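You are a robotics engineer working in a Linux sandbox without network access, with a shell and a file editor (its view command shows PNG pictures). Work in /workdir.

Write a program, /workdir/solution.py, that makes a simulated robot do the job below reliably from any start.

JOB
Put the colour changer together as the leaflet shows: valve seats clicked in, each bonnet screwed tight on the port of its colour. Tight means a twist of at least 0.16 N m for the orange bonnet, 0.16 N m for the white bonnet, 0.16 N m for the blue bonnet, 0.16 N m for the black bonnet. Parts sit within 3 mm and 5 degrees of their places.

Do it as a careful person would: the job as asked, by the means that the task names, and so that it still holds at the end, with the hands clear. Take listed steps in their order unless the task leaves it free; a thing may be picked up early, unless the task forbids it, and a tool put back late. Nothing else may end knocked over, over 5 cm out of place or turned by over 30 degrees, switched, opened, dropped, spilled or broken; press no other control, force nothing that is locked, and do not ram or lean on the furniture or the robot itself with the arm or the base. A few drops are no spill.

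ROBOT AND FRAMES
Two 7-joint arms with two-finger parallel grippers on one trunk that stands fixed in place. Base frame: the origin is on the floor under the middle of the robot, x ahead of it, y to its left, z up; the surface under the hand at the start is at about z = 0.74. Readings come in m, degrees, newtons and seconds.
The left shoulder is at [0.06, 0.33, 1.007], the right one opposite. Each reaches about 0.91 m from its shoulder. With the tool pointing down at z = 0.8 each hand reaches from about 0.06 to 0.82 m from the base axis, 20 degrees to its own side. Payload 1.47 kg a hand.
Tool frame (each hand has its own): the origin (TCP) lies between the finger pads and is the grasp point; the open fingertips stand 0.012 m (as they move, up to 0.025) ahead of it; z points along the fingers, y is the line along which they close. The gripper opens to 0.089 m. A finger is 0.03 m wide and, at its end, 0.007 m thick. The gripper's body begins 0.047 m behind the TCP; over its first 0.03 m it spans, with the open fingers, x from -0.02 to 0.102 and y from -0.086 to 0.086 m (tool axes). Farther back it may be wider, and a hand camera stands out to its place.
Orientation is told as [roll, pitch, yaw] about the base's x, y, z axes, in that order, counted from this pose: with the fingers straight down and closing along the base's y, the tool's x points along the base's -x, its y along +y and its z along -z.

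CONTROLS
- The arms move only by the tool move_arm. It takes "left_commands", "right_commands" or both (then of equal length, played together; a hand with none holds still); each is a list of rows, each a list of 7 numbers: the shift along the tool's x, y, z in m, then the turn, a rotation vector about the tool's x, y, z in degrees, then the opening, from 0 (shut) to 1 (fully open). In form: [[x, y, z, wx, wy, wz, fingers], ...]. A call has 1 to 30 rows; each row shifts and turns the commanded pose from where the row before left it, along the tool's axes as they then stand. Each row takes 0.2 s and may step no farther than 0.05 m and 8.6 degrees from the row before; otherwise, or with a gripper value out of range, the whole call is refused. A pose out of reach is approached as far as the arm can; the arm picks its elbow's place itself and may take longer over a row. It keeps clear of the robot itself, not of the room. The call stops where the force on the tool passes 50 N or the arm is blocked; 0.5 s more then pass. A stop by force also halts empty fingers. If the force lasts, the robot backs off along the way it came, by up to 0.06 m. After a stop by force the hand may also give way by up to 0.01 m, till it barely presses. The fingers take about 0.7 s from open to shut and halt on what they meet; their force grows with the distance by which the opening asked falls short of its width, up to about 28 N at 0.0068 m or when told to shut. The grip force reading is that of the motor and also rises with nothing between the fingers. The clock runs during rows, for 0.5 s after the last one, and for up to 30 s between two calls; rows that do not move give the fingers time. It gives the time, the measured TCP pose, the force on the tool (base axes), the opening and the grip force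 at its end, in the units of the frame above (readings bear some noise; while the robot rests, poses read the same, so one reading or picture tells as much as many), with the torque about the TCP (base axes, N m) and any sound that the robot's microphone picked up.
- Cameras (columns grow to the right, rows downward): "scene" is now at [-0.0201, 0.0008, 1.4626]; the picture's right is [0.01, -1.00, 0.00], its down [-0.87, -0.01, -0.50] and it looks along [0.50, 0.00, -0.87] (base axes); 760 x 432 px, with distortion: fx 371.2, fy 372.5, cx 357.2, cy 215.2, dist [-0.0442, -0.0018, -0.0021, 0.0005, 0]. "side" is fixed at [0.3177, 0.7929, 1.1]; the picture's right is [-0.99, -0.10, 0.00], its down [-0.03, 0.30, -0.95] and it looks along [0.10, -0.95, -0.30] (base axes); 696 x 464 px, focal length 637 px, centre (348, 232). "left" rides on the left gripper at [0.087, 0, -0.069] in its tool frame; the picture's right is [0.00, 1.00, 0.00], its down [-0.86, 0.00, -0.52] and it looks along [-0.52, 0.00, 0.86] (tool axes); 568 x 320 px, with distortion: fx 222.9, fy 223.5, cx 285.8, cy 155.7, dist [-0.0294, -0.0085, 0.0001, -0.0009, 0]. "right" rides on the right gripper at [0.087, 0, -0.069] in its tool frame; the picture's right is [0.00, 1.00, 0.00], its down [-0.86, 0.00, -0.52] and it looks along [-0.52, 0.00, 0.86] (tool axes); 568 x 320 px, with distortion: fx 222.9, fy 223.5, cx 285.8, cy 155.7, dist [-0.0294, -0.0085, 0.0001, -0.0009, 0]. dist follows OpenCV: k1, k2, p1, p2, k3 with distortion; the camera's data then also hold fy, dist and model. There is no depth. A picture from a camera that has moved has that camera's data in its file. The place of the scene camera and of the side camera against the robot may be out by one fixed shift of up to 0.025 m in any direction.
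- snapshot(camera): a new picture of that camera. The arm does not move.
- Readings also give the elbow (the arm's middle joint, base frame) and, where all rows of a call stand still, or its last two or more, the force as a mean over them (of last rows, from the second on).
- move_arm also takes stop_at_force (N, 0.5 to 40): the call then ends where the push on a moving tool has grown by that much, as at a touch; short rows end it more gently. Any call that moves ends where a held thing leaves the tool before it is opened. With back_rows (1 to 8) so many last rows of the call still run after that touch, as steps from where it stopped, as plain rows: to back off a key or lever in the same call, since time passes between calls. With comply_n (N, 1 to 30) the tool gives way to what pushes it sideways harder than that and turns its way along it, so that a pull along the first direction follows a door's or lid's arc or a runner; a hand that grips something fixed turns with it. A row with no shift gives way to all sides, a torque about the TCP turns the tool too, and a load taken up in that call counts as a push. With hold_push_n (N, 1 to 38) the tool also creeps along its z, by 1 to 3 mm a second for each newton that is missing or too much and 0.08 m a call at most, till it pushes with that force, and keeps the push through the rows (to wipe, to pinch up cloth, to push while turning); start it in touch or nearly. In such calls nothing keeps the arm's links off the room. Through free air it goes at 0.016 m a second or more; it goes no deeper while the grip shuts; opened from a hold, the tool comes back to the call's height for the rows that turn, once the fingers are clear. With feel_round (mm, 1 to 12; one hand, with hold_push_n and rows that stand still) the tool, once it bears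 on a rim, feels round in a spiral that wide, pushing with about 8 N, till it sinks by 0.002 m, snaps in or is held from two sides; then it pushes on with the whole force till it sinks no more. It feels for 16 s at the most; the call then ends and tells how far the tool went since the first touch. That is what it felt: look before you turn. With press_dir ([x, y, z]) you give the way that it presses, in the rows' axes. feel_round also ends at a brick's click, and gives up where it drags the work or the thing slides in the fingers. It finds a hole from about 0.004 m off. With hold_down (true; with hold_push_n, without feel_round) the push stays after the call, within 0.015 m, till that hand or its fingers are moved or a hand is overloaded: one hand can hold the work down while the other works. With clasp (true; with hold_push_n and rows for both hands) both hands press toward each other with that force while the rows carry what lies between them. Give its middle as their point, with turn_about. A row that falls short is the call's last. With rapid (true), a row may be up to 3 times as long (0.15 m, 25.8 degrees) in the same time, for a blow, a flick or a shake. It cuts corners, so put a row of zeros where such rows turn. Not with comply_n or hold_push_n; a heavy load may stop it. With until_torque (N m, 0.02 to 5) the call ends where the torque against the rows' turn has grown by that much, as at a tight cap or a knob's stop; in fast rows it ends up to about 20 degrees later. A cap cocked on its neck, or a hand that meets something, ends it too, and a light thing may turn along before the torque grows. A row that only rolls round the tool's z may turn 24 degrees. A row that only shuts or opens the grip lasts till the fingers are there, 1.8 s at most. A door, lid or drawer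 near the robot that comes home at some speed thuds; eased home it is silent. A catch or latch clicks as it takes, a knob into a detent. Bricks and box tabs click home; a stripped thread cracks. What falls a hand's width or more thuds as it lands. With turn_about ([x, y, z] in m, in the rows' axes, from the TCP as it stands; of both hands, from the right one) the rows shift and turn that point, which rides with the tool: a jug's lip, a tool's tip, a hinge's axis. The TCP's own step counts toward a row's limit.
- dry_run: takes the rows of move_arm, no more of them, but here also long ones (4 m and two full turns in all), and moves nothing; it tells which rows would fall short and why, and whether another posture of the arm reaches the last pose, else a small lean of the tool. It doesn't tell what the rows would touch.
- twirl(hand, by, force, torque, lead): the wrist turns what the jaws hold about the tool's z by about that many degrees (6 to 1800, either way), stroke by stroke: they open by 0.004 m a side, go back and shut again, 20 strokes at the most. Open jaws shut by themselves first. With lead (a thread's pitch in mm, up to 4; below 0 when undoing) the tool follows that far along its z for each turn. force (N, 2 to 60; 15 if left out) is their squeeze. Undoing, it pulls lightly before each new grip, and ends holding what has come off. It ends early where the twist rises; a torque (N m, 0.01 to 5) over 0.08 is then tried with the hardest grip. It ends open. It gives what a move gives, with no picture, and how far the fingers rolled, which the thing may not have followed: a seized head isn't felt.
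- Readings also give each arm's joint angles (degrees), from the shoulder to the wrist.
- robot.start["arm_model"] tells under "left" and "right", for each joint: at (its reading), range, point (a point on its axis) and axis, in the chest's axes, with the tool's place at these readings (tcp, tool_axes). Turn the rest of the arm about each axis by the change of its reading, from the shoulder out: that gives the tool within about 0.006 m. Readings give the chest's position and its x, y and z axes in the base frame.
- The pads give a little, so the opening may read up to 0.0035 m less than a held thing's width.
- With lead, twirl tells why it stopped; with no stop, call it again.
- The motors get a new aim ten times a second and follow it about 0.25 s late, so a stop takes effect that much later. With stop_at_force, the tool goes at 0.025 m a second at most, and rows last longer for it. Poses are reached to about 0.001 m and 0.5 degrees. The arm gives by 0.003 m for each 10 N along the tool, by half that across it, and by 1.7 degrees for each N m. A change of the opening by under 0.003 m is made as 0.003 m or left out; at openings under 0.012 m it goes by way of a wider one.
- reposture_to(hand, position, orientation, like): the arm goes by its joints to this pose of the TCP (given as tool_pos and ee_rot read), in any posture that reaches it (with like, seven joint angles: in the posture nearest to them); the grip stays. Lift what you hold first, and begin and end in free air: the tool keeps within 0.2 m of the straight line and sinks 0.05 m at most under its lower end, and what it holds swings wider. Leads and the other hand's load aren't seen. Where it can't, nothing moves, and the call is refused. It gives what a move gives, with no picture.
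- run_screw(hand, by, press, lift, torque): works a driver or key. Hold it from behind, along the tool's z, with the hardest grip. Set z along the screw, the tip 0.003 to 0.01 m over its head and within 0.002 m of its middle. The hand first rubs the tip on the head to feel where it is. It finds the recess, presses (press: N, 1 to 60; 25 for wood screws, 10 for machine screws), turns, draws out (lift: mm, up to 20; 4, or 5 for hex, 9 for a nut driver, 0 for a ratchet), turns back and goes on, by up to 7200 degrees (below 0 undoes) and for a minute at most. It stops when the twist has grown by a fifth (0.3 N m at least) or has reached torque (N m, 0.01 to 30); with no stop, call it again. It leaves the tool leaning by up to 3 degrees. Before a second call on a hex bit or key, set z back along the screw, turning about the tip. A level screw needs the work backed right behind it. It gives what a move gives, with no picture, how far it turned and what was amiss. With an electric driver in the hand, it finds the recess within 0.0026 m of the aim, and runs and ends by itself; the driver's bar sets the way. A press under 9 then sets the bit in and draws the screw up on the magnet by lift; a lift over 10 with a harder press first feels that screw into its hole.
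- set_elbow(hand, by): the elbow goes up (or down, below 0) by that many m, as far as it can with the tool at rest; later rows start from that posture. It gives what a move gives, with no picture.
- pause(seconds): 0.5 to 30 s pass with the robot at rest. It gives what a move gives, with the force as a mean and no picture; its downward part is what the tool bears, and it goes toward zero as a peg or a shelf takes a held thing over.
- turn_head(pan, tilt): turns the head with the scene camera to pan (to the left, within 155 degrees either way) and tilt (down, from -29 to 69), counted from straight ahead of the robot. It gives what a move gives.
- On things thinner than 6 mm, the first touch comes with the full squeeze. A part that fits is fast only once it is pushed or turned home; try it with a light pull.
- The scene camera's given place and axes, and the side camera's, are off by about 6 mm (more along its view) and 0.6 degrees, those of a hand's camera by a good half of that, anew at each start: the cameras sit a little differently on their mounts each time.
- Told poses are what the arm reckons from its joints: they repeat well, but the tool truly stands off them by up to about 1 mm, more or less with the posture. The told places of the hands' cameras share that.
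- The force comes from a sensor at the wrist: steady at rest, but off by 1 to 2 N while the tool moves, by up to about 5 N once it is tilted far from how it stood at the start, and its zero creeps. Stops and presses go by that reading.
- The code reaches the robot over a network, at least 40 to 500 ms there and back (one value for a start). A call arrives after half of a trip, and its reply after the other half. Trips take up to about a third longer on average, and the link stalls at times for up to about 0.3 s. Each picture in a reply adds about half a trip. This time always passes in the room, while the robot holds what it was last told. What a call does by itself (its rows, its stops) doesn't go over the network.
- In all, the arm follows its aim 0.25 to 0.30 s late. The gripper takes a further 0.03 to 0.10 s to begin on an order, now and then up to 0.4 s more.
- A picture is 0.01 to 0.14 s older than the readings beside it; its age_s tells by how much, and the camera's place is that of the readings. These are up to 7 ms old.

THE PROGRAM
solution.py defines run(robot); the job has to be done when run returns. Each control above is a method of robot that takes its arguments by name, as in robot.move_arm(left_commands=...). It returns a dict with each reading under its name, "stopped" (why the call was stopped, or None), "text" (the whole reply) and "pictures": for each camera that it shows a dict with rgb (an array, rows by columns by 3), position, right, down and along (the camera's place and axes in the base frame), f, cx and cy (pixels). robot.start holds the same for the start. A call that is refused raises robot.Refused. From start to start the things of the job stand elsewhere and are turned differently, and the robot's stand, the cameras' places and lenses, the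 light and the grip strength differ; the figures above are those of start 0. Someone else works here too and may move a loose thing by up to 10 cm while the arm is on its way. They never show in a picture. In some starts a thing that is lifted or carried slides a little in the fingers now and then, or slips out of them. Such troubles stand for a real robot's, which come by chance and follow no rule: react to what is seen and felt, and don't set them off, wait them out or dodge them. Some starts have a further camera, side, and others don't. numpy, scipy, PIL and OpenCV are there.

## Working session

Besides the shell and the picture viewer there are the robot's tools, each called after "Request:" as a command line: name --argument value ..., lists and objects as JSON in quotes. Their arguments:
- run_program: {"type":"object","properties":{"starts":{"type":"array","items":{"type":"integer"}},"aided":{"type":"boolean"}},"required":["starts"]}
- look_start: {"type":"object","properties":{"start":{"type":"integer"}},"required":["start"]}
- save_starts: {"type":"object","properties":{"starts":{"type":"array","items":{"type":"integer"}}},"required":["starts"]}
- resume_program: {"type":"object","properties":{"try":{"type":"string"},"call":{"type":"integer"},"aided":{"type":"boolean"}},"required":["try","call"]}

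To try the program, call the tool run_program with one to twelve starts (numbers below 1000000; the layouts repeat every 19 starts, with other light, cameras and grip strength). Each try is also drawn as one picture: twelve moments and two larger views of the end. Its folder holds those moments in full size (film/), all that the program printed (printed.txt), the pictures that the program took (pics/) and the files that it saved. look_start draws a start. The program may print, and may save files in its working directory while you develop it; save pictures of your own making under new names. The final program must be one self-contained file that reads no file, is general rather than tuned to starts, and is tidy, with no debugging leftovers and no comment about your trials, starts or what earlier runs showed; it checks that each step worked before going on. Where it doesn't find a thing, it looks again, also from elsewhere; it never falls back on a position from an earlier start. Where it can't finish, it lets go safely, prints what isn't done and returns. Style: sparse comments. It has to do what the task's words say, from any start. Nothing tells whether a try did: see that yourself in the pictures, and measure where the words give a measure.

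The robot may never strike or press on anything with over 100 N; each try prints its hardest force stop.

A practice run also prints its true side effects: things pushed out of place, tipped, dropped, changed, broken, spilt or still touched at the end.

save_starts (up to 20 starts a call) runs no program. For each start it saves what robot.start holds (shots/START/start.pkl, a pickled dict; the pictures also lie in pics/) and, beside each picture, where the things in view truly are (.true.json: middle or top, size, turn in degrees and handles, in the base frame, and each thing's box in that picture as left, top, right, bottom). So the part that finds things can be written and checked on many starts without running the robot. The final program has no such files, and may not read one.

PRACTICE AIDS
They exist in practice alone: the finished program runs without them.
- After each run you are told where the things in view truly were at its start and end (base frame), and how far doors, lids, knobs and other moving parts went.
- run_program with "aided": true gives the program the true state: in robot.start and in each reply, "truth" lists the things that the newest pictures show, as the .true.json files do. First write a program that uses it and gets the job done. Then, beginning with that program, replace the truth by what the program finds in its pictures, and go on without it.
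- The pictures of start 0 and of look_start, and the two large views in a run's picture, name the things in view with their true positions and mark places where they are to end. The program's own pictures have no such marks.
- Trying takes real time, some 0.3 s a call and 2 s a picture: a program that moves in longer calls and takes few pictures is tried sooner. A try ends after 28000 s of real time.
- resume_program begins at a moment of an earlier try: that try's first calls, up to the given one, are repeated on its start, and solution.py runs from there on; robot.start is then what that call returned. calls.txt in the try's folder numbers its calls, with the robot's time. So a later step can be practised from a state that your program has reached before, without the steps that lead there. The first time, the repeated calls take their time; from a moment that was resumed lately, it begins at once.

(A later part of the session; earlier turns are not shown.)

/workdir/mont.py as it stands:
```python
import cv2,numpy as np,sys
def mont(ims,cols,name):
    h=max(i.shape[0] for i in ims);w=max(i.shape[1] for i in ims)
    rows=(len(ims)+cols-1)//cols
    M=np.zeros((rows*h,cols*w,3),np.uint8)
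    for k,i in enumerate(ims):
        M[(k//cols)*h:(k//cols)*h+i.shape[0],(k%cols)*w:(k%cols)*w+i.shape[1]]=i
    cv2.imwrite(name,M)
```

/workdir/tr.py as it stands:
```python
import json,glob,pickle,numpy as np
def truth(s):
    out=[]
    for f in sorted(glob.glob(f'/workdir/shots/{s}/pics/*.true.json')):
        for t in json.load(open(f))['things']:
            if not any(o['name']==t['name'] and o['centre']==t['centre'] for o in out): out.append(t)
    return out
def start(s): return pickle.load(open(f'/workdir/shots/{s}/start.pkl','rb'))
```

```bash
cd /workdir; cut -c1-420 runs/004_start0/printed.txt | head -40; ls runs/004_start0/pics | grep png | tr '\n' ' '
```

```text
1 0.0889 [0.3099 0.2198 0.7522] [ 0.1  0.3 -0.1] stopped in row 13 (left hand): the force on the tool changed by as much as was asked; the commanded pose now lies on the row's line, as far along as the tool got
    [0.3099 0.2197 0.7521] [ 0.   0.4 -0.3]
0.8 0.0709 [0.3101 0.2197 0.7584] [-0.2  0.9  1.7] stopped in row 9 (left hand): the force on the tool changed by as much as was asked; the commanded pose now lies on the row's line, as far along as the tool got
    [0.31   0.2197 0.7584] [0.  0.2 0.6]
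0.6 0.0536 [0.3098 0.2209 0.7621] [0.2 0.7 1.4] stopped in row 7 (left hand): the force on the tool changed by as much as was asked; the commanded pose now lies on the row's line, as far along as the tool got
    [0.3097 0.2209 0.7621] [0.  0.1 0.1]
0.5 0.0446 [0.3096 0.2195 0.7636] [-0.2  0.7  0.9] stopped in row 7 (left hand): the force on the tool changed by as much as was asked; the commanded pose now lies on the row's line, as far along as the tool got
    [0.3096 0.2195 0.7636] [-0.1  0.2  0.4]
0.4 0.0356 [0.3107 0.2198 0.7643] [0.  0.3 0.4] stopped in row 6 (left hand): the force on the tool changed by as much as was asked; the commanded pose now lies on the row's line, as far along as the tool got
    [0.3107 0.2198 0.7643] [-0.3  0.3  0.1]
0.3 0.0266 [0.3097 0.2199 0.7652] [ 0.1  0.1 -0.1] stopped in row 6 (left hand): the force on the tool changed by as much as was asked; the commanded pose now lies on the row's line, as far along as the tool got
    [0.3097 0.2198 0.7652] [ 0.1  0.2 -0.2]
0.2 0.0176 [0.3098 0.22   0.765 ] [-0.1  0.1  0. ] stopped in row 6 (left hand): the force on the tool changed by as much as was asked; the commanded pose now lies on the row's line, as far along as the tool got
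    [0.3097 0.2201 0.765 ] [-0.1  0.3  0. ]
0.1 0.0094 [0.3101 0.2201 0.765 ] [-0.3 -0.1  0. ] stopped in row 6 (left hand): the force on the tool changed by as much as was asked; the commanded pose now lies on the row's line, as far along as the tool got
    [0.3102 0.2201 0.765 ] [-0.3  0.   0.1]
0 0.0 [0.3099 0.2201 0.7643] [-0.1  0.  -0.2] stopped in row 6 (left hand): the force on the tool changed by as much as was asked; the commanded pose now lies on the row's line, as far along as the tool got
    [0.3101 0.22   0.7643] [ 0.  -0.1 -0.2]
left t 54.2 p [0.4044 0.2019 0.7815] err [ 0.4 -0.1  0.5] rot [-0.1, -0.1, -0.1] F [ 0.1  0.2 -0.4] T [-0.03, 0.01, 0.01] w 0.04 0.1 q [39.1, 2.7, -18.4, 150.3, 1.9, 27.1, -161.1] None [] []
left t 55.8 p [0.4043 0.2021 0.7817] err [0.3 0.1 0.7] rot [-0.1, -0.2, -0.1] F [0.1 0.2 0.4] T [-0.05, 0.0, 0.01] w 0.0223 27.8 q [39.1, 2.5, -18.4, 150.4, 1.8, 27.1, -161.1] None [] []
left t 58.1 p [0.4033 0.2022 0.9   ] err [-0.7  0.2  0. ] rot [0.0, -0.1, -0.1] F [-0.2  0.2 -0.6] T [-0.04, -0.05, 0.0] w 0.0223 28.0 q [37.5, -15.5, -16.7, 144.1, -5.7, 50.8, -155.2] None [] []
left t 61.0 p [0.3617 0.4638 1.005 ] err [  31.7 -196.2  -80. ] rot [-0.1, -0.2, -51.6] F [0. 0. 0.] T [0.0, -0.01, 0.01] w 0.0223 27.8 q [113.6, -114.7, -24.9, 125.6, -69.8, 155.8, -175.2] None [] []
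left t 64.5 p [0.3618 0.464  1.0054] err [  31.8 -196.   -79.6] rot [-0.1, -0.1, 38.3] F [ 0.   0.4 -0.4] T [-0.06, -0.01, 0.0] w 0.0212 27.6 q [86.4, -97.0, -44.1, 128.9, -63.0, 129.0, -99.6] None [] []
left t 68.3 p [0.7046 0.1517 0.8225] err [300.6 -50.3 -77.5] rot [-0.1, -0.2, 38.4] F [ 0.1  0.4 -0.1] T [-0.04, 0.01, 0.02] w 0.0212 28.1 q [159.3, -89.3, -80.3, 65.1, -93.6, 98.9, -97.4] None [] []
left t 71.2 p [0.7046 0.152  0.7821] err [300.6 -50.    0.6] rot [-0.2, -0.1, 38.4] F [-0.3  0.   1. ] T [0.02, -0.03, 0.02] w 0.0212 28.4 q [158.4, -92.1, -83.1, 66.5, -94.8, 95.3, -97.2] stopped in row 4 (left hand): the force on the tool changed by as much as was asked; the commanded pose now lies on the row's line, as far along as the tool got [] []
left t 72.4 p [0.7042 0.1521 0.7829] err [-0.4  0.1  0.8] rot [-0.2, -0.2, 38.4] F [-0.7  0.8  1.9] T [-0.01, -0.01, 0.02] w 0.0396 0.1 q [158.3, -92.1, -83.0, 66.6, -94.9, 95.3, -97.1] None [] []
left t 78.3 p [0.397  0.131  0.8076] err [ 0.   0.  -0.4] rot [0.2, 0.1, 0.3] F [-0.2  0.  -0.3] T [-0.01, -0.03, 0.0] w 0.0396 0.1 q [127.6, -97.7, -79.7, 137.1, -87.7, 102.8, -95.5] None [] []
left t 80.1 p [0.3967 0.1308 0.8079] err [-0.3 -0.2 -0.1] rot [0.2, 0.1, 0.2] F [0.2 0.2 0.2] T [-0.04, 0.02, 0.0] w 0.018 27.9 q [127.6, -97.7, -79.7, 137.1, -87.7, 102.8, -95.5] None [] []
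left t 82.2 p [0.3966 0.1309 0.9   ] err [-0.4 -0.1  0. ] rot [0.2, 0.1, 0.2] F [-0.1  0.1 -0.2] T [-0.02, -0.02, -0.01] w 0.018 28.1 q [131.8, -92.0, -66.3, 131.7, -75.2, 109.0, -94.3] None [] []
left t 85.3 p [0.3556 0.4569 1.0136] err [  25.6 -203.1  -71.4] rot [-0.3, -0.1, -55.1] F [-0.1  0.2  0. ] T [-0.04, -0.03, -0.01] w 0.018 28.1 q [114.7, -113.3, -24.1, 125.0, -66.6, 156.0, -175.2] None [] []
left t 88.9 p [0.3559 0.4559 1.0138] err [  25.9 -204.1  -71.2] rot [0.1, 0.0, 34.6] F [-0.3  0.5 -0.2] T [-0.07, -0.06, 0.01] w 0.018 28.5 q [88.2, -97.0, -42.2, 128.8, -61.3, 130.6, -100.8] None [] []
left t 94.4 p [0.7123 0.0594 0.8291] err [315.3 -71.6 -70.9] rot [0.1, 0.1, 34.8] F [-0.4  1.   0.7] T [-0.01, 0.09, 0.0] w 0.018 27.0 q [31.1, 62.1, -20.4, 46.4, 18.7, 74.0, -129.3] None [] []
left t 96.5 p [0.7128 0.0589 0.8074] err [315.8 -72.1  -1.1] rot [0.0, 0.0, 34.7] F [0.  0.4 0.7] T [-0.02, -0.08, 0.01] w 0.018 27.3 q [31.2, 63.1, -19.6, 48.1, 18.4, 71.2, -129.4] stopped in row 3 (left hand): the force on the tool changed by as much as was asked; the commanded pose now lies on the row's line, as far along as the tool got [] []
left t 97.7 p [0.7127 0.0591 0.8073] err [-0.1  0.2 -0.1] rot [0.1, 0.0, 34.7] F [-0.6  0.8  0.2] T [0.02, -0.01, 0.02] w 0.04 0.0 q [31.2, 63.1, -19.6, 48.1, 18.4, 71.2, -129.4] None [] []
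left t 104.4 p [ 0.3371 -0.1469  0.8061] err [0.1 0.1 0.1] rot [0.0, 0.1, 0.0] F [0.1 0.1 0.2] T [-0.03, 0.01, -0.01] w 0.0403 0.0 q [69.4, 27.7, -10.6, 108.3, 7.2, 44.7, -125.0] None [] []
left t 105.9 p [ 0.3367 -0.1466  0.8056] err [-0.3  0.4 -0.4] rot [0.0, 0.2, 0.0] F [ 0.   0.1 -0.1] T [-0.04, 0.0, 0.0] w 0.0223 28.0 q [69.4, 27.7, -10.5, 108.3, 7.1, 44.7, -125.0] None [] []
left t 108.1 p [ 0.3362 -0.1463  0.899 ] err [-0.8  0.7 -1. ] rot [0.1, 0.2, 0.0] F [ 0.   0.4 -0.8] T [-0.07, 0.0, -0.01] w 0.0223 27.9 q [68.9, 19.4, -10.1, 103.7, 4.1, 57.4, -122.9] None [] []
left t 112.4 p [0.3322 0.439  1.0336] err [   2.2 -221.   -51.4] rot [0.1, 0.0, -65.5] F [-0.2  0.5 -0.1] T [-0.07, -0.02, -0.01] w 0.0223 27.8 q [117.7, -110.7, -20.8, 125.1, -57.5, 156.7, -175.3] None [] []
left t 115.9 p [0.3321 0.4394 1.0339] err [   2.1 -220.6  -51.1] rot [-0.2, 0.3, 24.5] F [-0.3  0.1 -0.5] T [-0.03, -0.05, 0.0] w 0.0223 28.0 q [95.0, -100.0, -35.0, 128.4, -56.6, 137.6, -102.0] None [] []
left t 121.6 p [ 0.5992 -0.1345  0.8876] err [262.2  12.5 -12.4] rot [0.0, 0.2, 24.5] F [-0.4  0.4 -0.8] T [-0.05, -0.07, 0.0] w 0.0223 28.1 q [45.9, 69.3, -26.3, 23.3, 24.7, 89.7, -119.7] None [] []
000_left.png 000_right.png 000_scene.png 000_side.png 042_left.png 044_left.png 046_left.png 049_side.png 051_side.png 060_left.png 063_left.png 065_left.png 068_side.png 070_side.png 079_left.png 082_left.png 084_left.png 087_side.png 089_side.png 098_left.png 100_left.png 103_left.png 105_side.png 108_side.png 
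```

```bash
cd /workdir
python3 -c "
from mont import *
d='runs/004_start0/pics/'
ims=[cv2.resize(cv2.imread(d+n+'_left.png')[::-1,::-1][0:230,140:430],None,fx=1.7,fy=1.7,interpolation=cv2.INTER_CUBIC) for n in ['042','060','079','098','044','063','082','100','046','065','084','103']]
mont(ims,4,'v/a.png')
"
```

```text
(no output)
```

View /workdir/v/a.png

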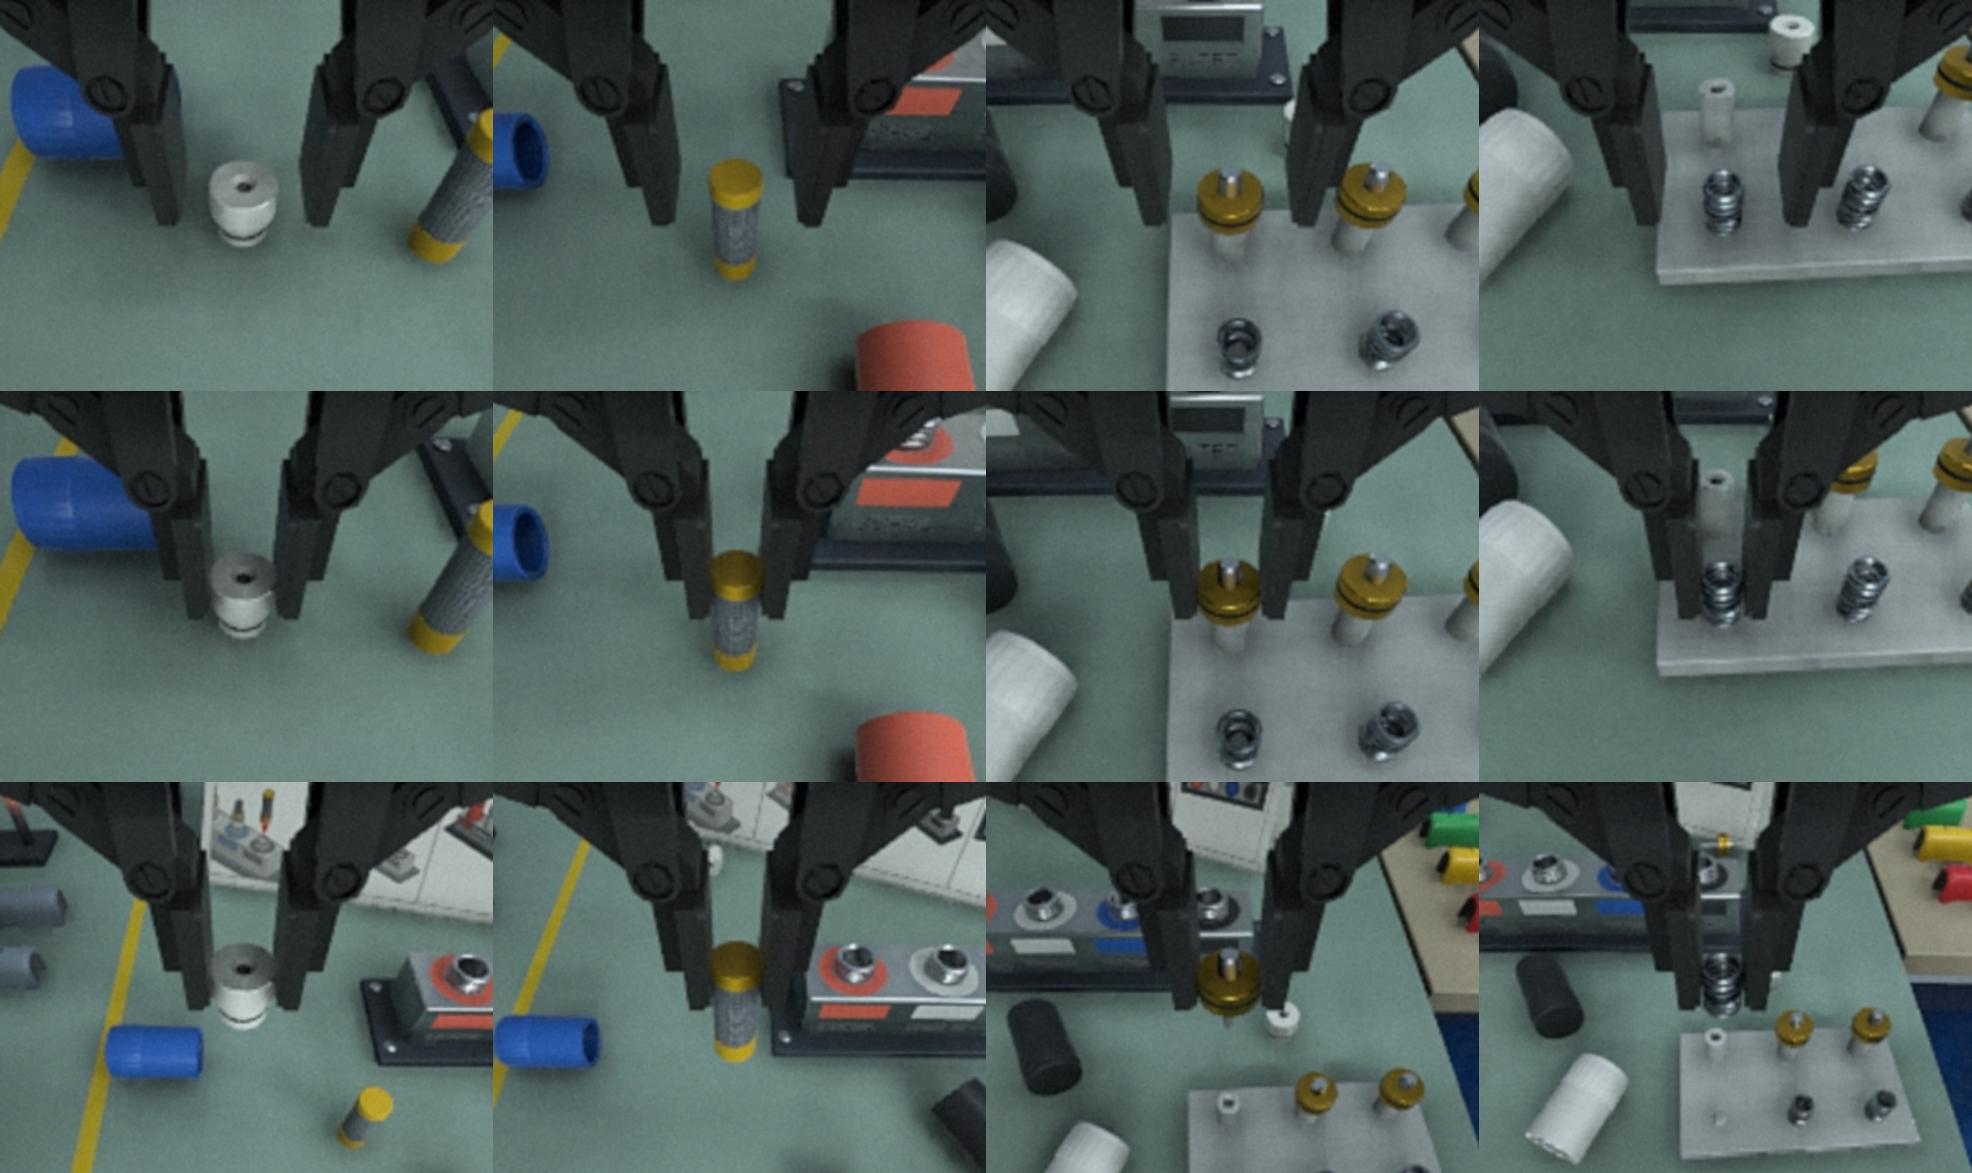

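```bash
cd /workdir; cat > lib0.py <<'E'
import numpy as np, cv2, pickle, time
from scipy.spatial.transform import Rotation as Rot
np.set_printoptions(precision=4,suppress=True,linewidth=200)
R0=np.diag([-1.,1,-1])
def rpy(r,p,y): return Rot.from_euler('xyz',[r,p,y],degrees=True).as_matrix()@R0
def angle(A,B): return np.degrees(Rot.from_matrix(A.T@B).magnitude())
class Arm:
    def __init__(s,robot,side):
        s.robot=robot; s.side=side; s.take(robot.start); s.p=s.mp.copy(); s.R=s.mR.copy(); s.g=min(1,s.w/0.089) if robot.start[side+'_finger_force']<10 else 0
    def take(s,r):
        s.r=r; s.mp=np.array(r[s.side+'_tool_pos']); s.mR=rpy(*r[s.side+'_ee_rot']); s.w=r[s.side+'_gripper_width']; s.F=np.array(r[s.side+'_ft_force']); s.q=np.array(r[s.side+'_joint angles'])
    def rows(s,p,R,g,step=0.04,ang=8,nmin=1):
        rv=Rot.from_matrix(s.R.T@R).as_rotvec(degrees=True)
        n=int(max(nmin,np.ceil(np.linalg.norm(p-s.p)/step),np.ceil(np.linalg.norm(rv)/ang)))
        out=[];Rc=s.R.copy();dR=Rot.from_rotvec(rv/n,degrees=True).as_matrix()
        for i in range(n):
            out.append([*map(float,Rc.T@(p-s.p)/n),*map(float,rv/n),float(g)]);Rc=Rc@dR
        return out
    def log(s,tag=''):
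        r=s.r; known=('stopped','text','time_s','chest','head','truth','pictures','arm_model','left_','right_','left joints','right joints')
        print(tag,s.side[0],'t',r['time_s'],'p',s.mp,'err',np.round((s.mp-s.p)*1000,1),'rot',r[s.side+'_ee_rot'],'F',s.F,'T',r[s.side+'_wrist_torque'],'w',s.w,r[s.side+'_finger_force'],'q',s.q.round().astype(int),r['stopped'] or '',{k:v for k,v in r.items() if not k.startswith(known)} or '')
    def sync(s): s.p=s.mp.copy(); s.R=s.mR.copy()
    def raw(s,rows,tag='',**kw):
        r=s.robot.move_arm(**{s.side+'_commands':rows},**kw); s.take(r); s.g=rows[-1][6]; s.sync(); s.log(tag); return r
    def go(s,p=None,R=None,g=None,step=0.04,ang=8,still=0,nmin=1,log=True,tag='',**kw):
        p=s.p if p is None else np.array(p,float); R=s.R if R is None else R; g=s.g if g is None else g
        rows=s.rows(p,R,g,step,ang,nmin)+[[0,0,0,0,0,0,g]]*still
        for i in range(0,len(rows),30):
            r=s.robot.move_arm(**{s.side+'_commands':rows[i:i+30]},**kw); s.take(r)
            if r['stopped']: break
        s.g=g; s.p=p.copy(); s.R=R.copy()
        short=np.linalg.norm(s.mp-p)>0.006 or angle(s.mR,R)>3
        if log or short: s.log(tag)
        if r['stopped'] or short or 'hold_push_n' in kw: s.sync()
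        if short and not kw: print(r['text']); raise RuntimeError('short')
        return r
    def snap(s,cam=None):
        r=s.robot.snapshot(camera=cam or s.side); return r['pictures'][cam or s.side]
E
cat > probe.py <<'E'
def run(robot):
    L=Arm(robot,'left');R=Arm(robot,'right')
    R.go([0.35,-0.4,1.05],rpy(0,0,0),log=False)
    for name,(x,y),z,yaw,g in [('seat',(0.404,0.202),0.784,0,.45),('strainer',(0.397,0.131),0.812,0,.45),('needle',(0.337,-0.147),0.812,0,.4),('spring',(0.289,-0.15),0.791,0,.4),('bonnet',(0.324,0.075),0.771,-6,.6)]:
        L.go([x,y,0.87],rpy(0,0,yaw),g=g,log=False)
        L.go([x,y,z],step=0.02,log=False)
        L.go(g=0,tag=name)
        L.go([x,y,0.95],step=0.02,log=False)
        L.go([0.42,0.35,1.05],rpy(0,0,80),log=False)
        if name!='bonnet':
            L.go([0.325,0.69,1.125],rpy(0,0,90)); L.snap('side')
            L.go([0.325,0.69,1.09],rpy(0,0,90),log=False); L.snap('side')
        else:
            L.go([0.325,0.66,1.11],rpy(0,0,90)); L.snap('side')
            L.go([0.325,0.66,1.11],rpy(0,0,180)); L.snap('side')
            L.go([0.325,0.66,1.07],rpy(0,0,135)); L.snap('side')
            L.go([0.325,0.66,1.07],rpy(0,0,100)); L.snap('side')
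        L.go([0.42,0.35,1.05],rpy(0,0,80),log=False)
        L.go([x,y,0.9],rpy(0,0,yaw),log=False)
        L.go([x,y,z+0.0005],step=0.015,stop_at_force=5)
        L.go(g=g,log=False); L.go([x,y,0.9],log=False)
E
cat lib0.py probe.py > solution.py
```

```text
(no output)
```

Request:
run_program --starts '[0]'

```text
start 0: the program ran to its end; ended at 153 s after 75 calls; force stops 0; side effects: none; picture: runs/005_start0/film.png
truly, at the start (base frame, m): piston needle middle [0.337, -0.147, 0.772], turned 93.0 degrees; valve spring middle [0.289, -0.15, 0.76], turned 93.0 degrees; piston needle middle [0.34, -0.197, 0.772], turned 93.0 degrees; valve spring middle [0.292, -0.2, 0.76], turned 93.0 degrees; piston needle middle [0.343, -0.247, 0.772], turned 93.0 degrees; valve spring middle [0.295, -0.25, 0.76], turned 93.0 degrees; paint strainer middle [0.397, 0.131, 0.766], turned -70.0 degrees; valve seat middle [0.404, 0.202, 0.752], turned -167.0 degrees; valve seat middle [0.242, 0.059, 0.752], turned 172.0 degrees; valve seat middle [0.409, -0.185, 0.752], turned 56.0 degrees; orange bonnet middle [0.324, 0.075, 0.757], turned -6.0 degrees; white bonnet middle [0.295, -0.062, 0.757], turned 157.0 degrees; blue bonnet middle [0.45, 0.259, 0.757], turned -91.0 degrees; black bonnet middle [0.385, -0.022, 0.757], turned 29.0 degrees; needle stand middle [0.316, -0.198, 0.757], turned -87.0 degrees; leaflet middle [0.711, 0.017, 0.873], turned -103.0 degrees
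truly, at the end (base frame, m): piston needle middle [0.337, -0.146, 0.772], turned 93.0 degrees; valve spring middle [0.29, -0.15, 0.76], turned 94.0 degrees; piston needle middle [0.34, -0.197, 0.772], turned 93.0 degrees; valve spring middle [0.292, -0.2, 0.76], turned 93.0 degrees; piston needle middle [0.343, -0.247, 0.772], turned 93.0 degrees; valve spring middle [0.295, -0.25, 0.76], turned 93.0 degrees; paint strainer middle [0.397, 0.131, 0.766], turned -69.0 degrees; valve seat middle [0.404, 0.202, 0.752], turned -164.0 degrees; valve seat middle [0.242, 0.059, 0.752], turned 172.0 degrees; valve seat middle [0.409, -0.185, 0.752], turned 56.0 degrees; orange bonnet middle [0.325, 0.079, 0.758], turned 84.0 degrees; white bonnet middle [0.295, -0.062, 0.757], turned 157.0 degrees; blue bonnet middle [0.45, 0.259, 0.757], turned -91.0 degrees; black bonnet middle [0.385, -0.022, 0.757], turned 29.0 degrees; needle stand middle [0.316, -0.198, 0.757], turned -87.0 degrees; red sample middle [0.537, -0.4, 0.755], turned -87.0 degrees
.04, -0.02, 0.0] w 0.0173 27.7 q [   8  -10  -55   96   -8   89 -137]  
 l t 55.8 p [0.3977 0.1311 0.814 ] err [0.7 0.1 1.5] rot [0.0, 0.1, 0.2] F [-0.2  0.4  0. ] T [-0.06, -0.04, 0.01] w 0.0173 28.1 q [  41    1  -11  144    0   35 -150]  
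needle l t 63.7 p [ 0.3384 -0.1484  0.8159] err [ 1.4 -1.4  3.9] rot [-0.1, 0.0, 0.2] F [0.5 0.5 4.3] T [-0.02, 0.04, 0.0] w 0.0 22.9 q [  58   26    2  108   -1   46 -119]  
 l t 72.4 p [0.3253 0.6892 1.1271] err [ 0.3 -0.8  2.1] rot [0.1, 0.3, 90.0] F [ 0.3  0.2 -0.1] T [-0.04, 0.04, 0.01] w 0.0 22.8 q [  23  -14  -66   96  -13   91 -133]  
 l t 84.8 p [ 0.3381 -0.1478  0.8159] err [ 1.1 -0.8  3.4] rot [0.1, 0.0, 0.2] F [-0.1  0.3  0.2] T [-0.03, -0.04, 0.0] w 0.0 22.9 q [  58   26    2  108   -2   46 -119] stopped in row 6 (left hand): the force on the tool changed by as much as was asked; the commanded pose now lies on the row's line, as far along as the tool got 
spring l t 91.8 p [ 0.2888 -0.1501  0.7908] err [-0.2 -0.1 -0.2] rot [0.1, -0.1, -0.1] F [-0.2  0.2  0.1] T [-0.04, -0.04, 0.01] w 0.0148 28.6 q [  61   26    4  114   -2   40 -114]  
 l t 100.5 p [0.3281 0.6902 1.1238] err [ 3.1  0.2 -1.2] rot [0.1, -0.1, 89.9] F [-0.2 -0.1 -0.4] T [0.01, -0.04, -0.01] w 0.0148 27.7 q [  21  -13  -65   96  -12   90 -134]  
 l t 113.6 p [ 0.2891 -0.1499  0.7911] err [ 0.1  0.1 -0.4] rot [-0.1, -0.1, -0.2] F [-0.2  0.3  0. ] T [-0.05, -0.03, 0.0] w 0.0148 27.9 q [  60   26    5  114   -3   40 -113]  
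bonnet l t 121.3 p [0.3246 0.0757 0.7711] err [0.6 0.7 0.1] rot [0.0, -0.1, -6.1] F [-0.1  0.5  0.3] T [-0.03, -0.03, -0.01] w 0.0349 27.8 q [  49    4   -5  150    1   25 -143]  
 l t 129.9 p [0.3273 0.6609 1.1095] err [ 2.3  0.9 -0.5] rot [0.1, 0.2, 89.8] F [-0.2  0.7 -0.5] T [-0.11, -0.03, 0.0] w 0.0349 28.4 q [   9  -17  -51  104  -13   87 -130]  
 l t 133.5 p [0.3268 0.6604 1.1092] err [ 1.8  0.4 -0.8] rot [0.0, 0.2, 179.8] F [-0.2  0.4 -0.6] T [-0.07, -0.03, -0.01] w 0.0349 27.9 q [ -6 -14 -39 104  -8  86 -44]  
 l t 135.8 p [0.3271 0.6606 1.0694] err [ 2.1  0.6 -0.6] rot [0.2, 0.0, 135.1] F [-0.2  0.4 -0.5] T [-0.06, -0.03, 0.0] w 0.0349 28.4 q [  0 -15 -44 111 -11  80 -87]  
 l t 138.0 p [0.3269 0.6605 1.069 ] err [ 1.9  0.5 -1. ] rot [0.0, 0.2, 100.0] F [-0.4  0.5 -0.9] T [-0.08, -0.05, 0.0] w 0.0349 28.1 q [   7  -18  -50  111  -13   81 -119]  
 l t 149.9 p [0.3243 0.075  0.772 ] err [0.3 0.  0.5] rot [-0.1, -0.2, -6.1] F [-0.1  0.8 -0.9] T [-0.13, -0.02, -0.01] w 0.0349 28.1 q [  50    4   -6  150    1   25 -143]
```

```bash
cd /workdir; ls runs/005_start0/pics | grep png | tr '\n' ' '; python3 -c "
from mont import *
import glob
fs=sorted(glob.glob('runs/005_start0/pics/*_side.png'))[1:]
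ims=[cv2.imread(f)[:,120:600] for f in fs]
mont(ims,4,'v/a.png')
"
```

```text
000_left.png 000_right.png 000_scene.png 000_side.png 010_side.png 013_side.png 029_side.png 031_side.png 047_side.png 049_side.png 065_side.png 067_side.png 083_side.png 085_side.png 088_side.png 090_side.png 
```

View /workdir/v/a.png

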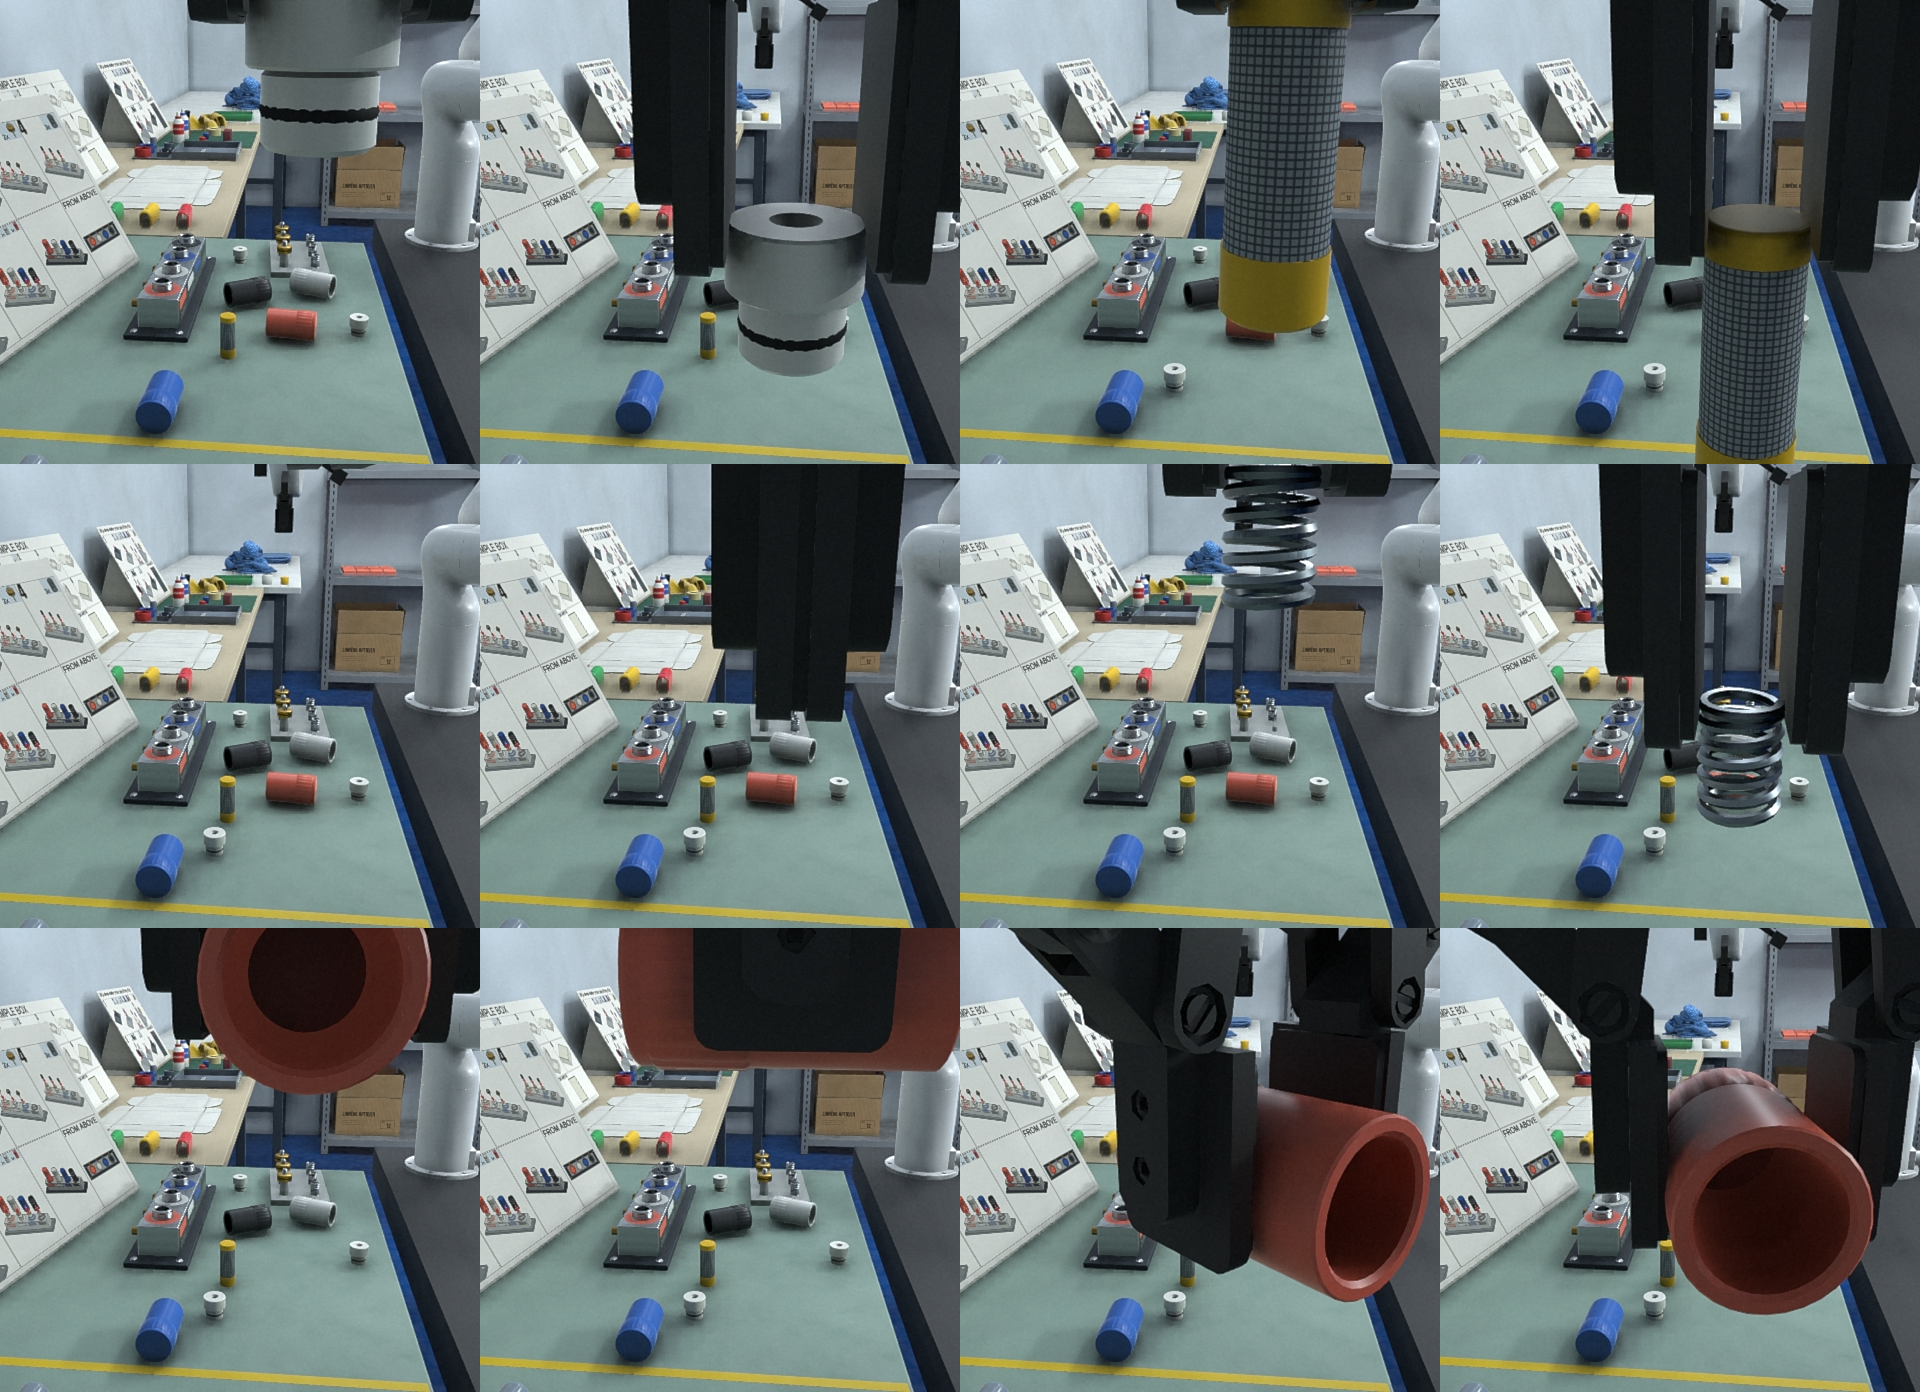

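```bash
cd /workdir
cat > probe.py <<'E'
PY={'o':0.0542,'w':-0.0078,'b':-0.0698,'k':-0.1318}; PX=0.4887
def fine(A,p,tag=''):
    p=np.array(p,float); A.go(p,step=0.02,log=False)
    for i in range(2):
        e=p-A.mp
        if np.abs(e).max()<0.0003: break
        A.go(A.p+e,log=False)
    print(tag,'fine',i,(A.mp-p)*1000,(A.p-p)*1000)
def pick(A,x,y,z,g=0.42):
    A.go([A.p[0],A.p[1],0.9],log=False)
    A.go([x,y,0.9],rpy(0,0,0),g=g,log=False); fine(A,[x,y,z]); A.go(g=0,tag='grip'); A.go([x,y,0.9],step=0.02,log=False)
def run(robot):
    L=Arm(robot,'left');R=Arm(robot,'right')
    L.go([0.40,0.35,1.05],rpy(0,0,0),log=False)
    for (x,y),k,dx in [((0.409,-0.185),'b',0),((0.242,0.059),'w',0.001),((0.404,0.202),'o',-0.002)]:
        pick(R,x,y,0.782)
        R.go([PX+dx,PY[k],0.9],log=False); fine(R,[PX+dx,PY[k],0.847]); R.snap()
        R.go(R.p-[0,0,0.02],step=0.002,stop_at_force=4,tag='touch')
        if k=='b':
            for i in range(8):
                R.go(R.p-[0,0,0.0015],tag='step')
                if R.F[2]>32: break
        else:
            R.raw([[0,0,0,0,0,0,0]]*5,tag='feel',hold_push_n=25,feel_round=4); print(R.r['text'][:600])
        R.snap()
        R.go(g=0.42,tag='open'); R.go([PX,PY[k],0.9],log=False); R.snap()
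        print([t for t in robot.snapshot(camera='scene')['truth'] if t['name']=='valve seat'])
E
cat lib0.py probe.py > solution.py
```

```text
(no output)
```

Request:
run_program --starts '[0]' --aided true

```text
start 0: the program crashed; ended at 26 s after 18 calls; force stops 0; side effects: cc seat2 is still touched; picture: runs/006_start0/film.png
truly, at the start (base frame, m): piston needle middle [0.337, -0.147, 0.772], turned 93.0 degrees; valve spring middle [0.289, -0.15, 0.76], turned 93.0 degrees; piston needle middle [0.34, -0.197, 0.772], turned 93.0 degrees; valve spring middle [0.292, -0.2, 0.76], turned 93.0 degrees; piston needle middle [0.343, -0.247, 0.772], turned 93.0 degrees; valve spring middle [0.295, -0.25, 0.76], turned 93.0 degrees; paint strainer middle [0.397, 0.131, 0.766], turned -70.0 degrees; valve seat middle [0.404, 0.202, 0.752], turned -167.0 degrees; valve seat middle [0.242, 0.059, 0.752], turned 172.0 degrees; valve seat middle [0.409, -0.185, 0.752], turned 56.0 degrees; orange bonnet middle [0.324, 0.075, 0.757], turned -6.0 degrees; white bonnet middle [0.295, -0.062, 0.757], turned 157.0 degrees; blue bonnet middle [0.45, 0.259, 0.757], turned -91.0 degrees; black bonnet middle [0.385, -0.022, 0.757], turned 29.0 degrees; needle stand middle [0.316, -0.198, 0.757], turned -87.0 degrees; leaflet middle [0.711, 0.017, 0.873], turned -103.0 degrees
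truly, at the end (base frame, m): piston needle middle [0.337, -0.147, 0.772], turned 93.0 degrees; valve spring middle [0.289, -0.15, 0.76], turned 93.0 degrees; piston needle middle [0.34, -0.197, 0.772], turned 93.0 degrees; valve spring middle [0.292, -0.2, 0.76], turned 93.0 degrees; piston needle middle [0.343, -0.247, 0.772], turned 93.0 degrees; valve spring middle [0.295, -0.25, 0.76], turned 93.0 degrees; paint strainer middle [0.397, 0.131, 0.766], turned -70.0 degrees; valve seat middle [0.404, 0.202, 0.752], turned -167.0 degrees; valve seat middle [0.242, 0.059, 0.752], turned 172.0 degrees; valve seat middle [0.489, -0.07, 0.81], turned 56.0 degrees; orange bonnet middle [0.324, 0.075, 0.757], turned -6.0 degrees; white bonnet middle [0.295, -0.062, 0.757], turned 157.0 degrees; blue bonnet middle [0.45, 0.259, 0.757], turned -91.0 degrees; black bonnet middle [0.385, -0.022, 0.757], turned 29.0 degrees; leaflet middle [0.711, 0.017, 0.873], turned -103.0 degrees; needle stand middle [0.316, -0.198, 0.757], turned -87.0 degrees
    5  -35  148    6   28 -162]  
 fine 1 [ 0.4  0.6 -0.2] [ 1.1  0.4 -0.1]
touch r t 21.7 p [ 0.4889 -0.0698  0.8402] err [-0.9 -0.4 13.3] rot [0.0, 0.0, 0.1] F [-0.1 -0.1  0.3] T [-0.01, 0.01, 0.01] w 0.0223 28.0 q [  62   18  -32  119   14   46 -158] stopped in row 6 (right hand): the force on the tool changed by as much as was asked; the commanded pose now lies on the row's line, as far along as the tool got 
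step r t 22.7 p [ 0.489  -0.0697  0.8403] err [0.1 0.1 1.6] rot [0.0, 0.0, 0.1] F [-0.9 -0.6  2.8] T [-0.02, 0.03, 0.01] w 0.0223 28.1 q [  62   18  -32  119   14   46 -159]  
step r t 23.7 p [ 0.489  -0.0698  0.8403] err [0.1 0.  3.1] rot [0.0, 0.0, 0.1] F [-2.5 -1.4  6.4] T [-0.07, 0.07, 0.0] w 0.0223 28.1 q [  62   18  -32  119   14   46 -159]  
step r t 24.7 p [ 0.489  -0.0698  0.8403] err [0.1 0.  4.6] rot [0.1, 0.0, 0.1] F [-3.4 -2.1  8.9] T [-0.07, 0.12, 0.01] w 0.0223 28.1 q [  62   18  -32  119   14   46 -159]  
step r t 25.7 p [ 0.489  -0.0698  0.8403] err [0.1 0.  6.1] rot [0.1, 0.0, 0.1] F [-5.5 -3.1 12.7] T [-0.11, 0.12, 0.01] w 0.0223 27.5 q [  62   18  -32  119   14   46 -159]  
time_s: 25.7
left_tool_pos: [0.3992, 0.3499, 1.0503]
left_ee_rot: [0.0, 0.0, -0.1]
left_ft_force: [0.0, 0.2, 0.3]
left_wrist_torque: [-0.04, -0.01, 0.0]
left_gripper_width: 0.0889
left_finger_force: 0.2
left_joint angles: [29.7, -30.8, -25.6, 128.6, -13.0, 79.9, -170.4]
left_elbow: [-0.0239, 0.4041, 1.283]
right_tool_pos: [0.489, -0.0698, 0.8403]
right_ee_rot: [0.1, 0.0, 0.1]
right_ft_force: [-5.5, -3.1, 12.7]
right_wrist_torque: [-0.11, 0.12, 0.01]
right_gripper_width: 0.0223
right_finger_force: 27.5
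right_joint angles: [62.1, 18.4, -32.4, 119.2, 13.7, 45.9, -158.6]
right_elbow: [0.1479, -0.2241, 1.2709]
right joints allow a turn about the tool's z of: [360.0, -20.0]
chest position: [-0.0003, 0.0, 1.0069]
chest axes: [[1.0, 0.0, 0.0003], [0.0, 1.0, 0.0], [-0.0003, 0.0, 1.0]]
head pan, tilt: [0.6, 60.1]
Traceback (most recent call last):
  File "solution.py", line 59, in run
    R.go(R.p-[0,0,0.0015],tag='step')
    ~~~~^^^^^^^^^^^^^^^^^^^^^^^^^^^^^
  File "solution.py", line 35, in go
    if short and not kw: print(r['text']); raise RuntimeError('short')
                                           ^^^^^^^^^^^^^^^^^^^^^^^^^^^
RuntimeError: short
```

```bash
cd /workdir; d=$(ls -d runs/* | tail -1); cut -c1-520 $d/printed.txt | head -c 7000
```

```text
 fine 1 [0.6 0.3 0.3] [ 1.  -0.3  0.2]
grip r t 10.9 p [ 0.4096 -0.1848  0.7823] err [-0.4  0.5  0.1] rot [0.0, -0.1, 0.1] F [-0.2  0.1  0.2] T [-0.01, -0.02, 0.0] w 0.0223 28.3 q [  58    5  -35  148    6   28 -162]  
 fine 1 [ 0.4  0.6 -0.2] [ 1.1  0.4 -0.1]
touch r t 21.7 p [ 0.4889 -0.0698  0.8402] err [-0.9 -0.4 13.3] rot [0.0, 0.0, 0.1] F [-0.1 -0.1  0.3] T [-0.01, 0.01, 0.01] w 0.0223 28.0 q [  62   18  -32  119   14   46 -158] stopped in row 6 (right hand): the force on the tool changed by as much as was asked; the commanded pose now lies on the row's line, as far along as the tool got 
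step r t 22.7 p [ 0.489  -0.0697  0.8403] err [0.1 0.1 1.6] rot [0.0, 0.0, 0.1] F [-0.9 -0.6  2.8] T [-0.02, 0.03, 0.01] w 0.0223 28.1 q [  62   18  -32  119   14   46 -159]  
step r t 23.7 p [ 0.489  -0.0698  0.8403] err [0.1 0.  3.1] rot [0.0, 0.0, 0.1] F [-2.5 -1.4  6.4] T [-0.07, 0.07, 0.0] w 0.0223 28.1 q [  62   18  -32  119   14   46 -159]  
step r t 24.7 p [ 0.489  -0.0698  0.8403] err [0.1 0.  4.6] rot [0.1, 0.0, 0.1] F [-3.4 -2.1  8.9] T [-0.07, 0.12, 0.01] w 0.0223 28.1 q [  62   18  -32  119   14   46 -159]  
step r t 25.7 p [ 0.489  -0.0698  0.8403] err [0.1 0.  6.1] rot [0.1, 0.0, 0.1] F [-5.5 -3.1 12.7] T [-0.11, 0.12, 0.01] w 0.0223 27.5 q [  62   18  -32  119   14   46 -159]  
time_s: 25.7
left_tool_pos: [0.3992, 0.3499, 1.0503]
left_ee_rot: [0.0, 0.0, -0.1]
left_ft_force: [0.0, 0.2, 0.3]
left_wrist_torque: [-0.04, -0.01, 0.0]
left_gripper_width: 0.0889
left_finger_force: 0.2
left_joint angles: [29.7, -30.8, -25.6, 128.6, -13.0, 79.9, -170.4]
left_elbow: [-0.0239, 0.4041, 1.283]
right_tool_pos: [0.489, -0.0698, 0.8403]
right_ee_rot: [0.1, 0.0, 0.1]
right_ft_force: [-5.5, -3.1, 12.7]
right_wrist_torque: [-0.11, 0.12, 0.01]
right_gripper_width: 0.0223
right_finger_force: 27.5
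right_joint angles: [62.1, 18.4, -32.4, 119.2, 13.7, 45.9, -158.6]
right_elbow: [0.1479, -0.2241, 1.2709]
right joints allow a turn about the tool's z of: [360.0, -20.0]
chest position: [-0.0003, 0.0, 1.0069]
chest axes: [[1.0, 0.0, 0.0003], [0.0, 1.0, 0.0], [-0.0003, 0.0, 1.0]]
head pan, tilt: [0.6, 60.1]
Traceback (most recent call last):
  File "solution.py", line 59, in run
    R.go(R.p-[0,0,0.0015],tag='step')
    ~~~~^^^^^^^^^^^^^^^^^^^^^^^^^^^^^
  File "solution.py", line 35, in go
    if short and not kw: print(r['text']); raise RuntimeError('short')
                                           ^^^^^^^^^^^^^^^^^^^^^^^^^^^
RuntimeError: short
```

```bash
cd /workdir
python3 - <<'E'
s=open('probe.py').read()
s=s.replace("if k=='b':\n            for i in range(8):\n                R.go(R.p-[0,0,0.0015],tag='step')\n                if R.F[2]>32: break\n        else:\n","if 1:\n")
s=s.replace("print(R.r['text'][:600])","pass")
s=s.replace("print([t for t in robot.snapshot(camera='scene')['truth'] if t['name']=='valve seat'])","print([t['centre'] for t in robot.snapshot(camera='scene')['truth'] if t['name']=='valve seat'])")
open('probe.py','w').write(s)
s=open('lib0.py').read()
s=s.replace("print(r['text']); raise","raise").replace("r['stopped'] or ''","(r['stopped'] or '').replace('the commanded pose now lies on the row\\'s line, as far along as the tool got','').replace('the force on the tool changed by as much as was asked','FORCE')")
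open('lib0.py','w').write(s)
E
cat lib0.py probe.py > solution.py
```

```text
(no output)
```

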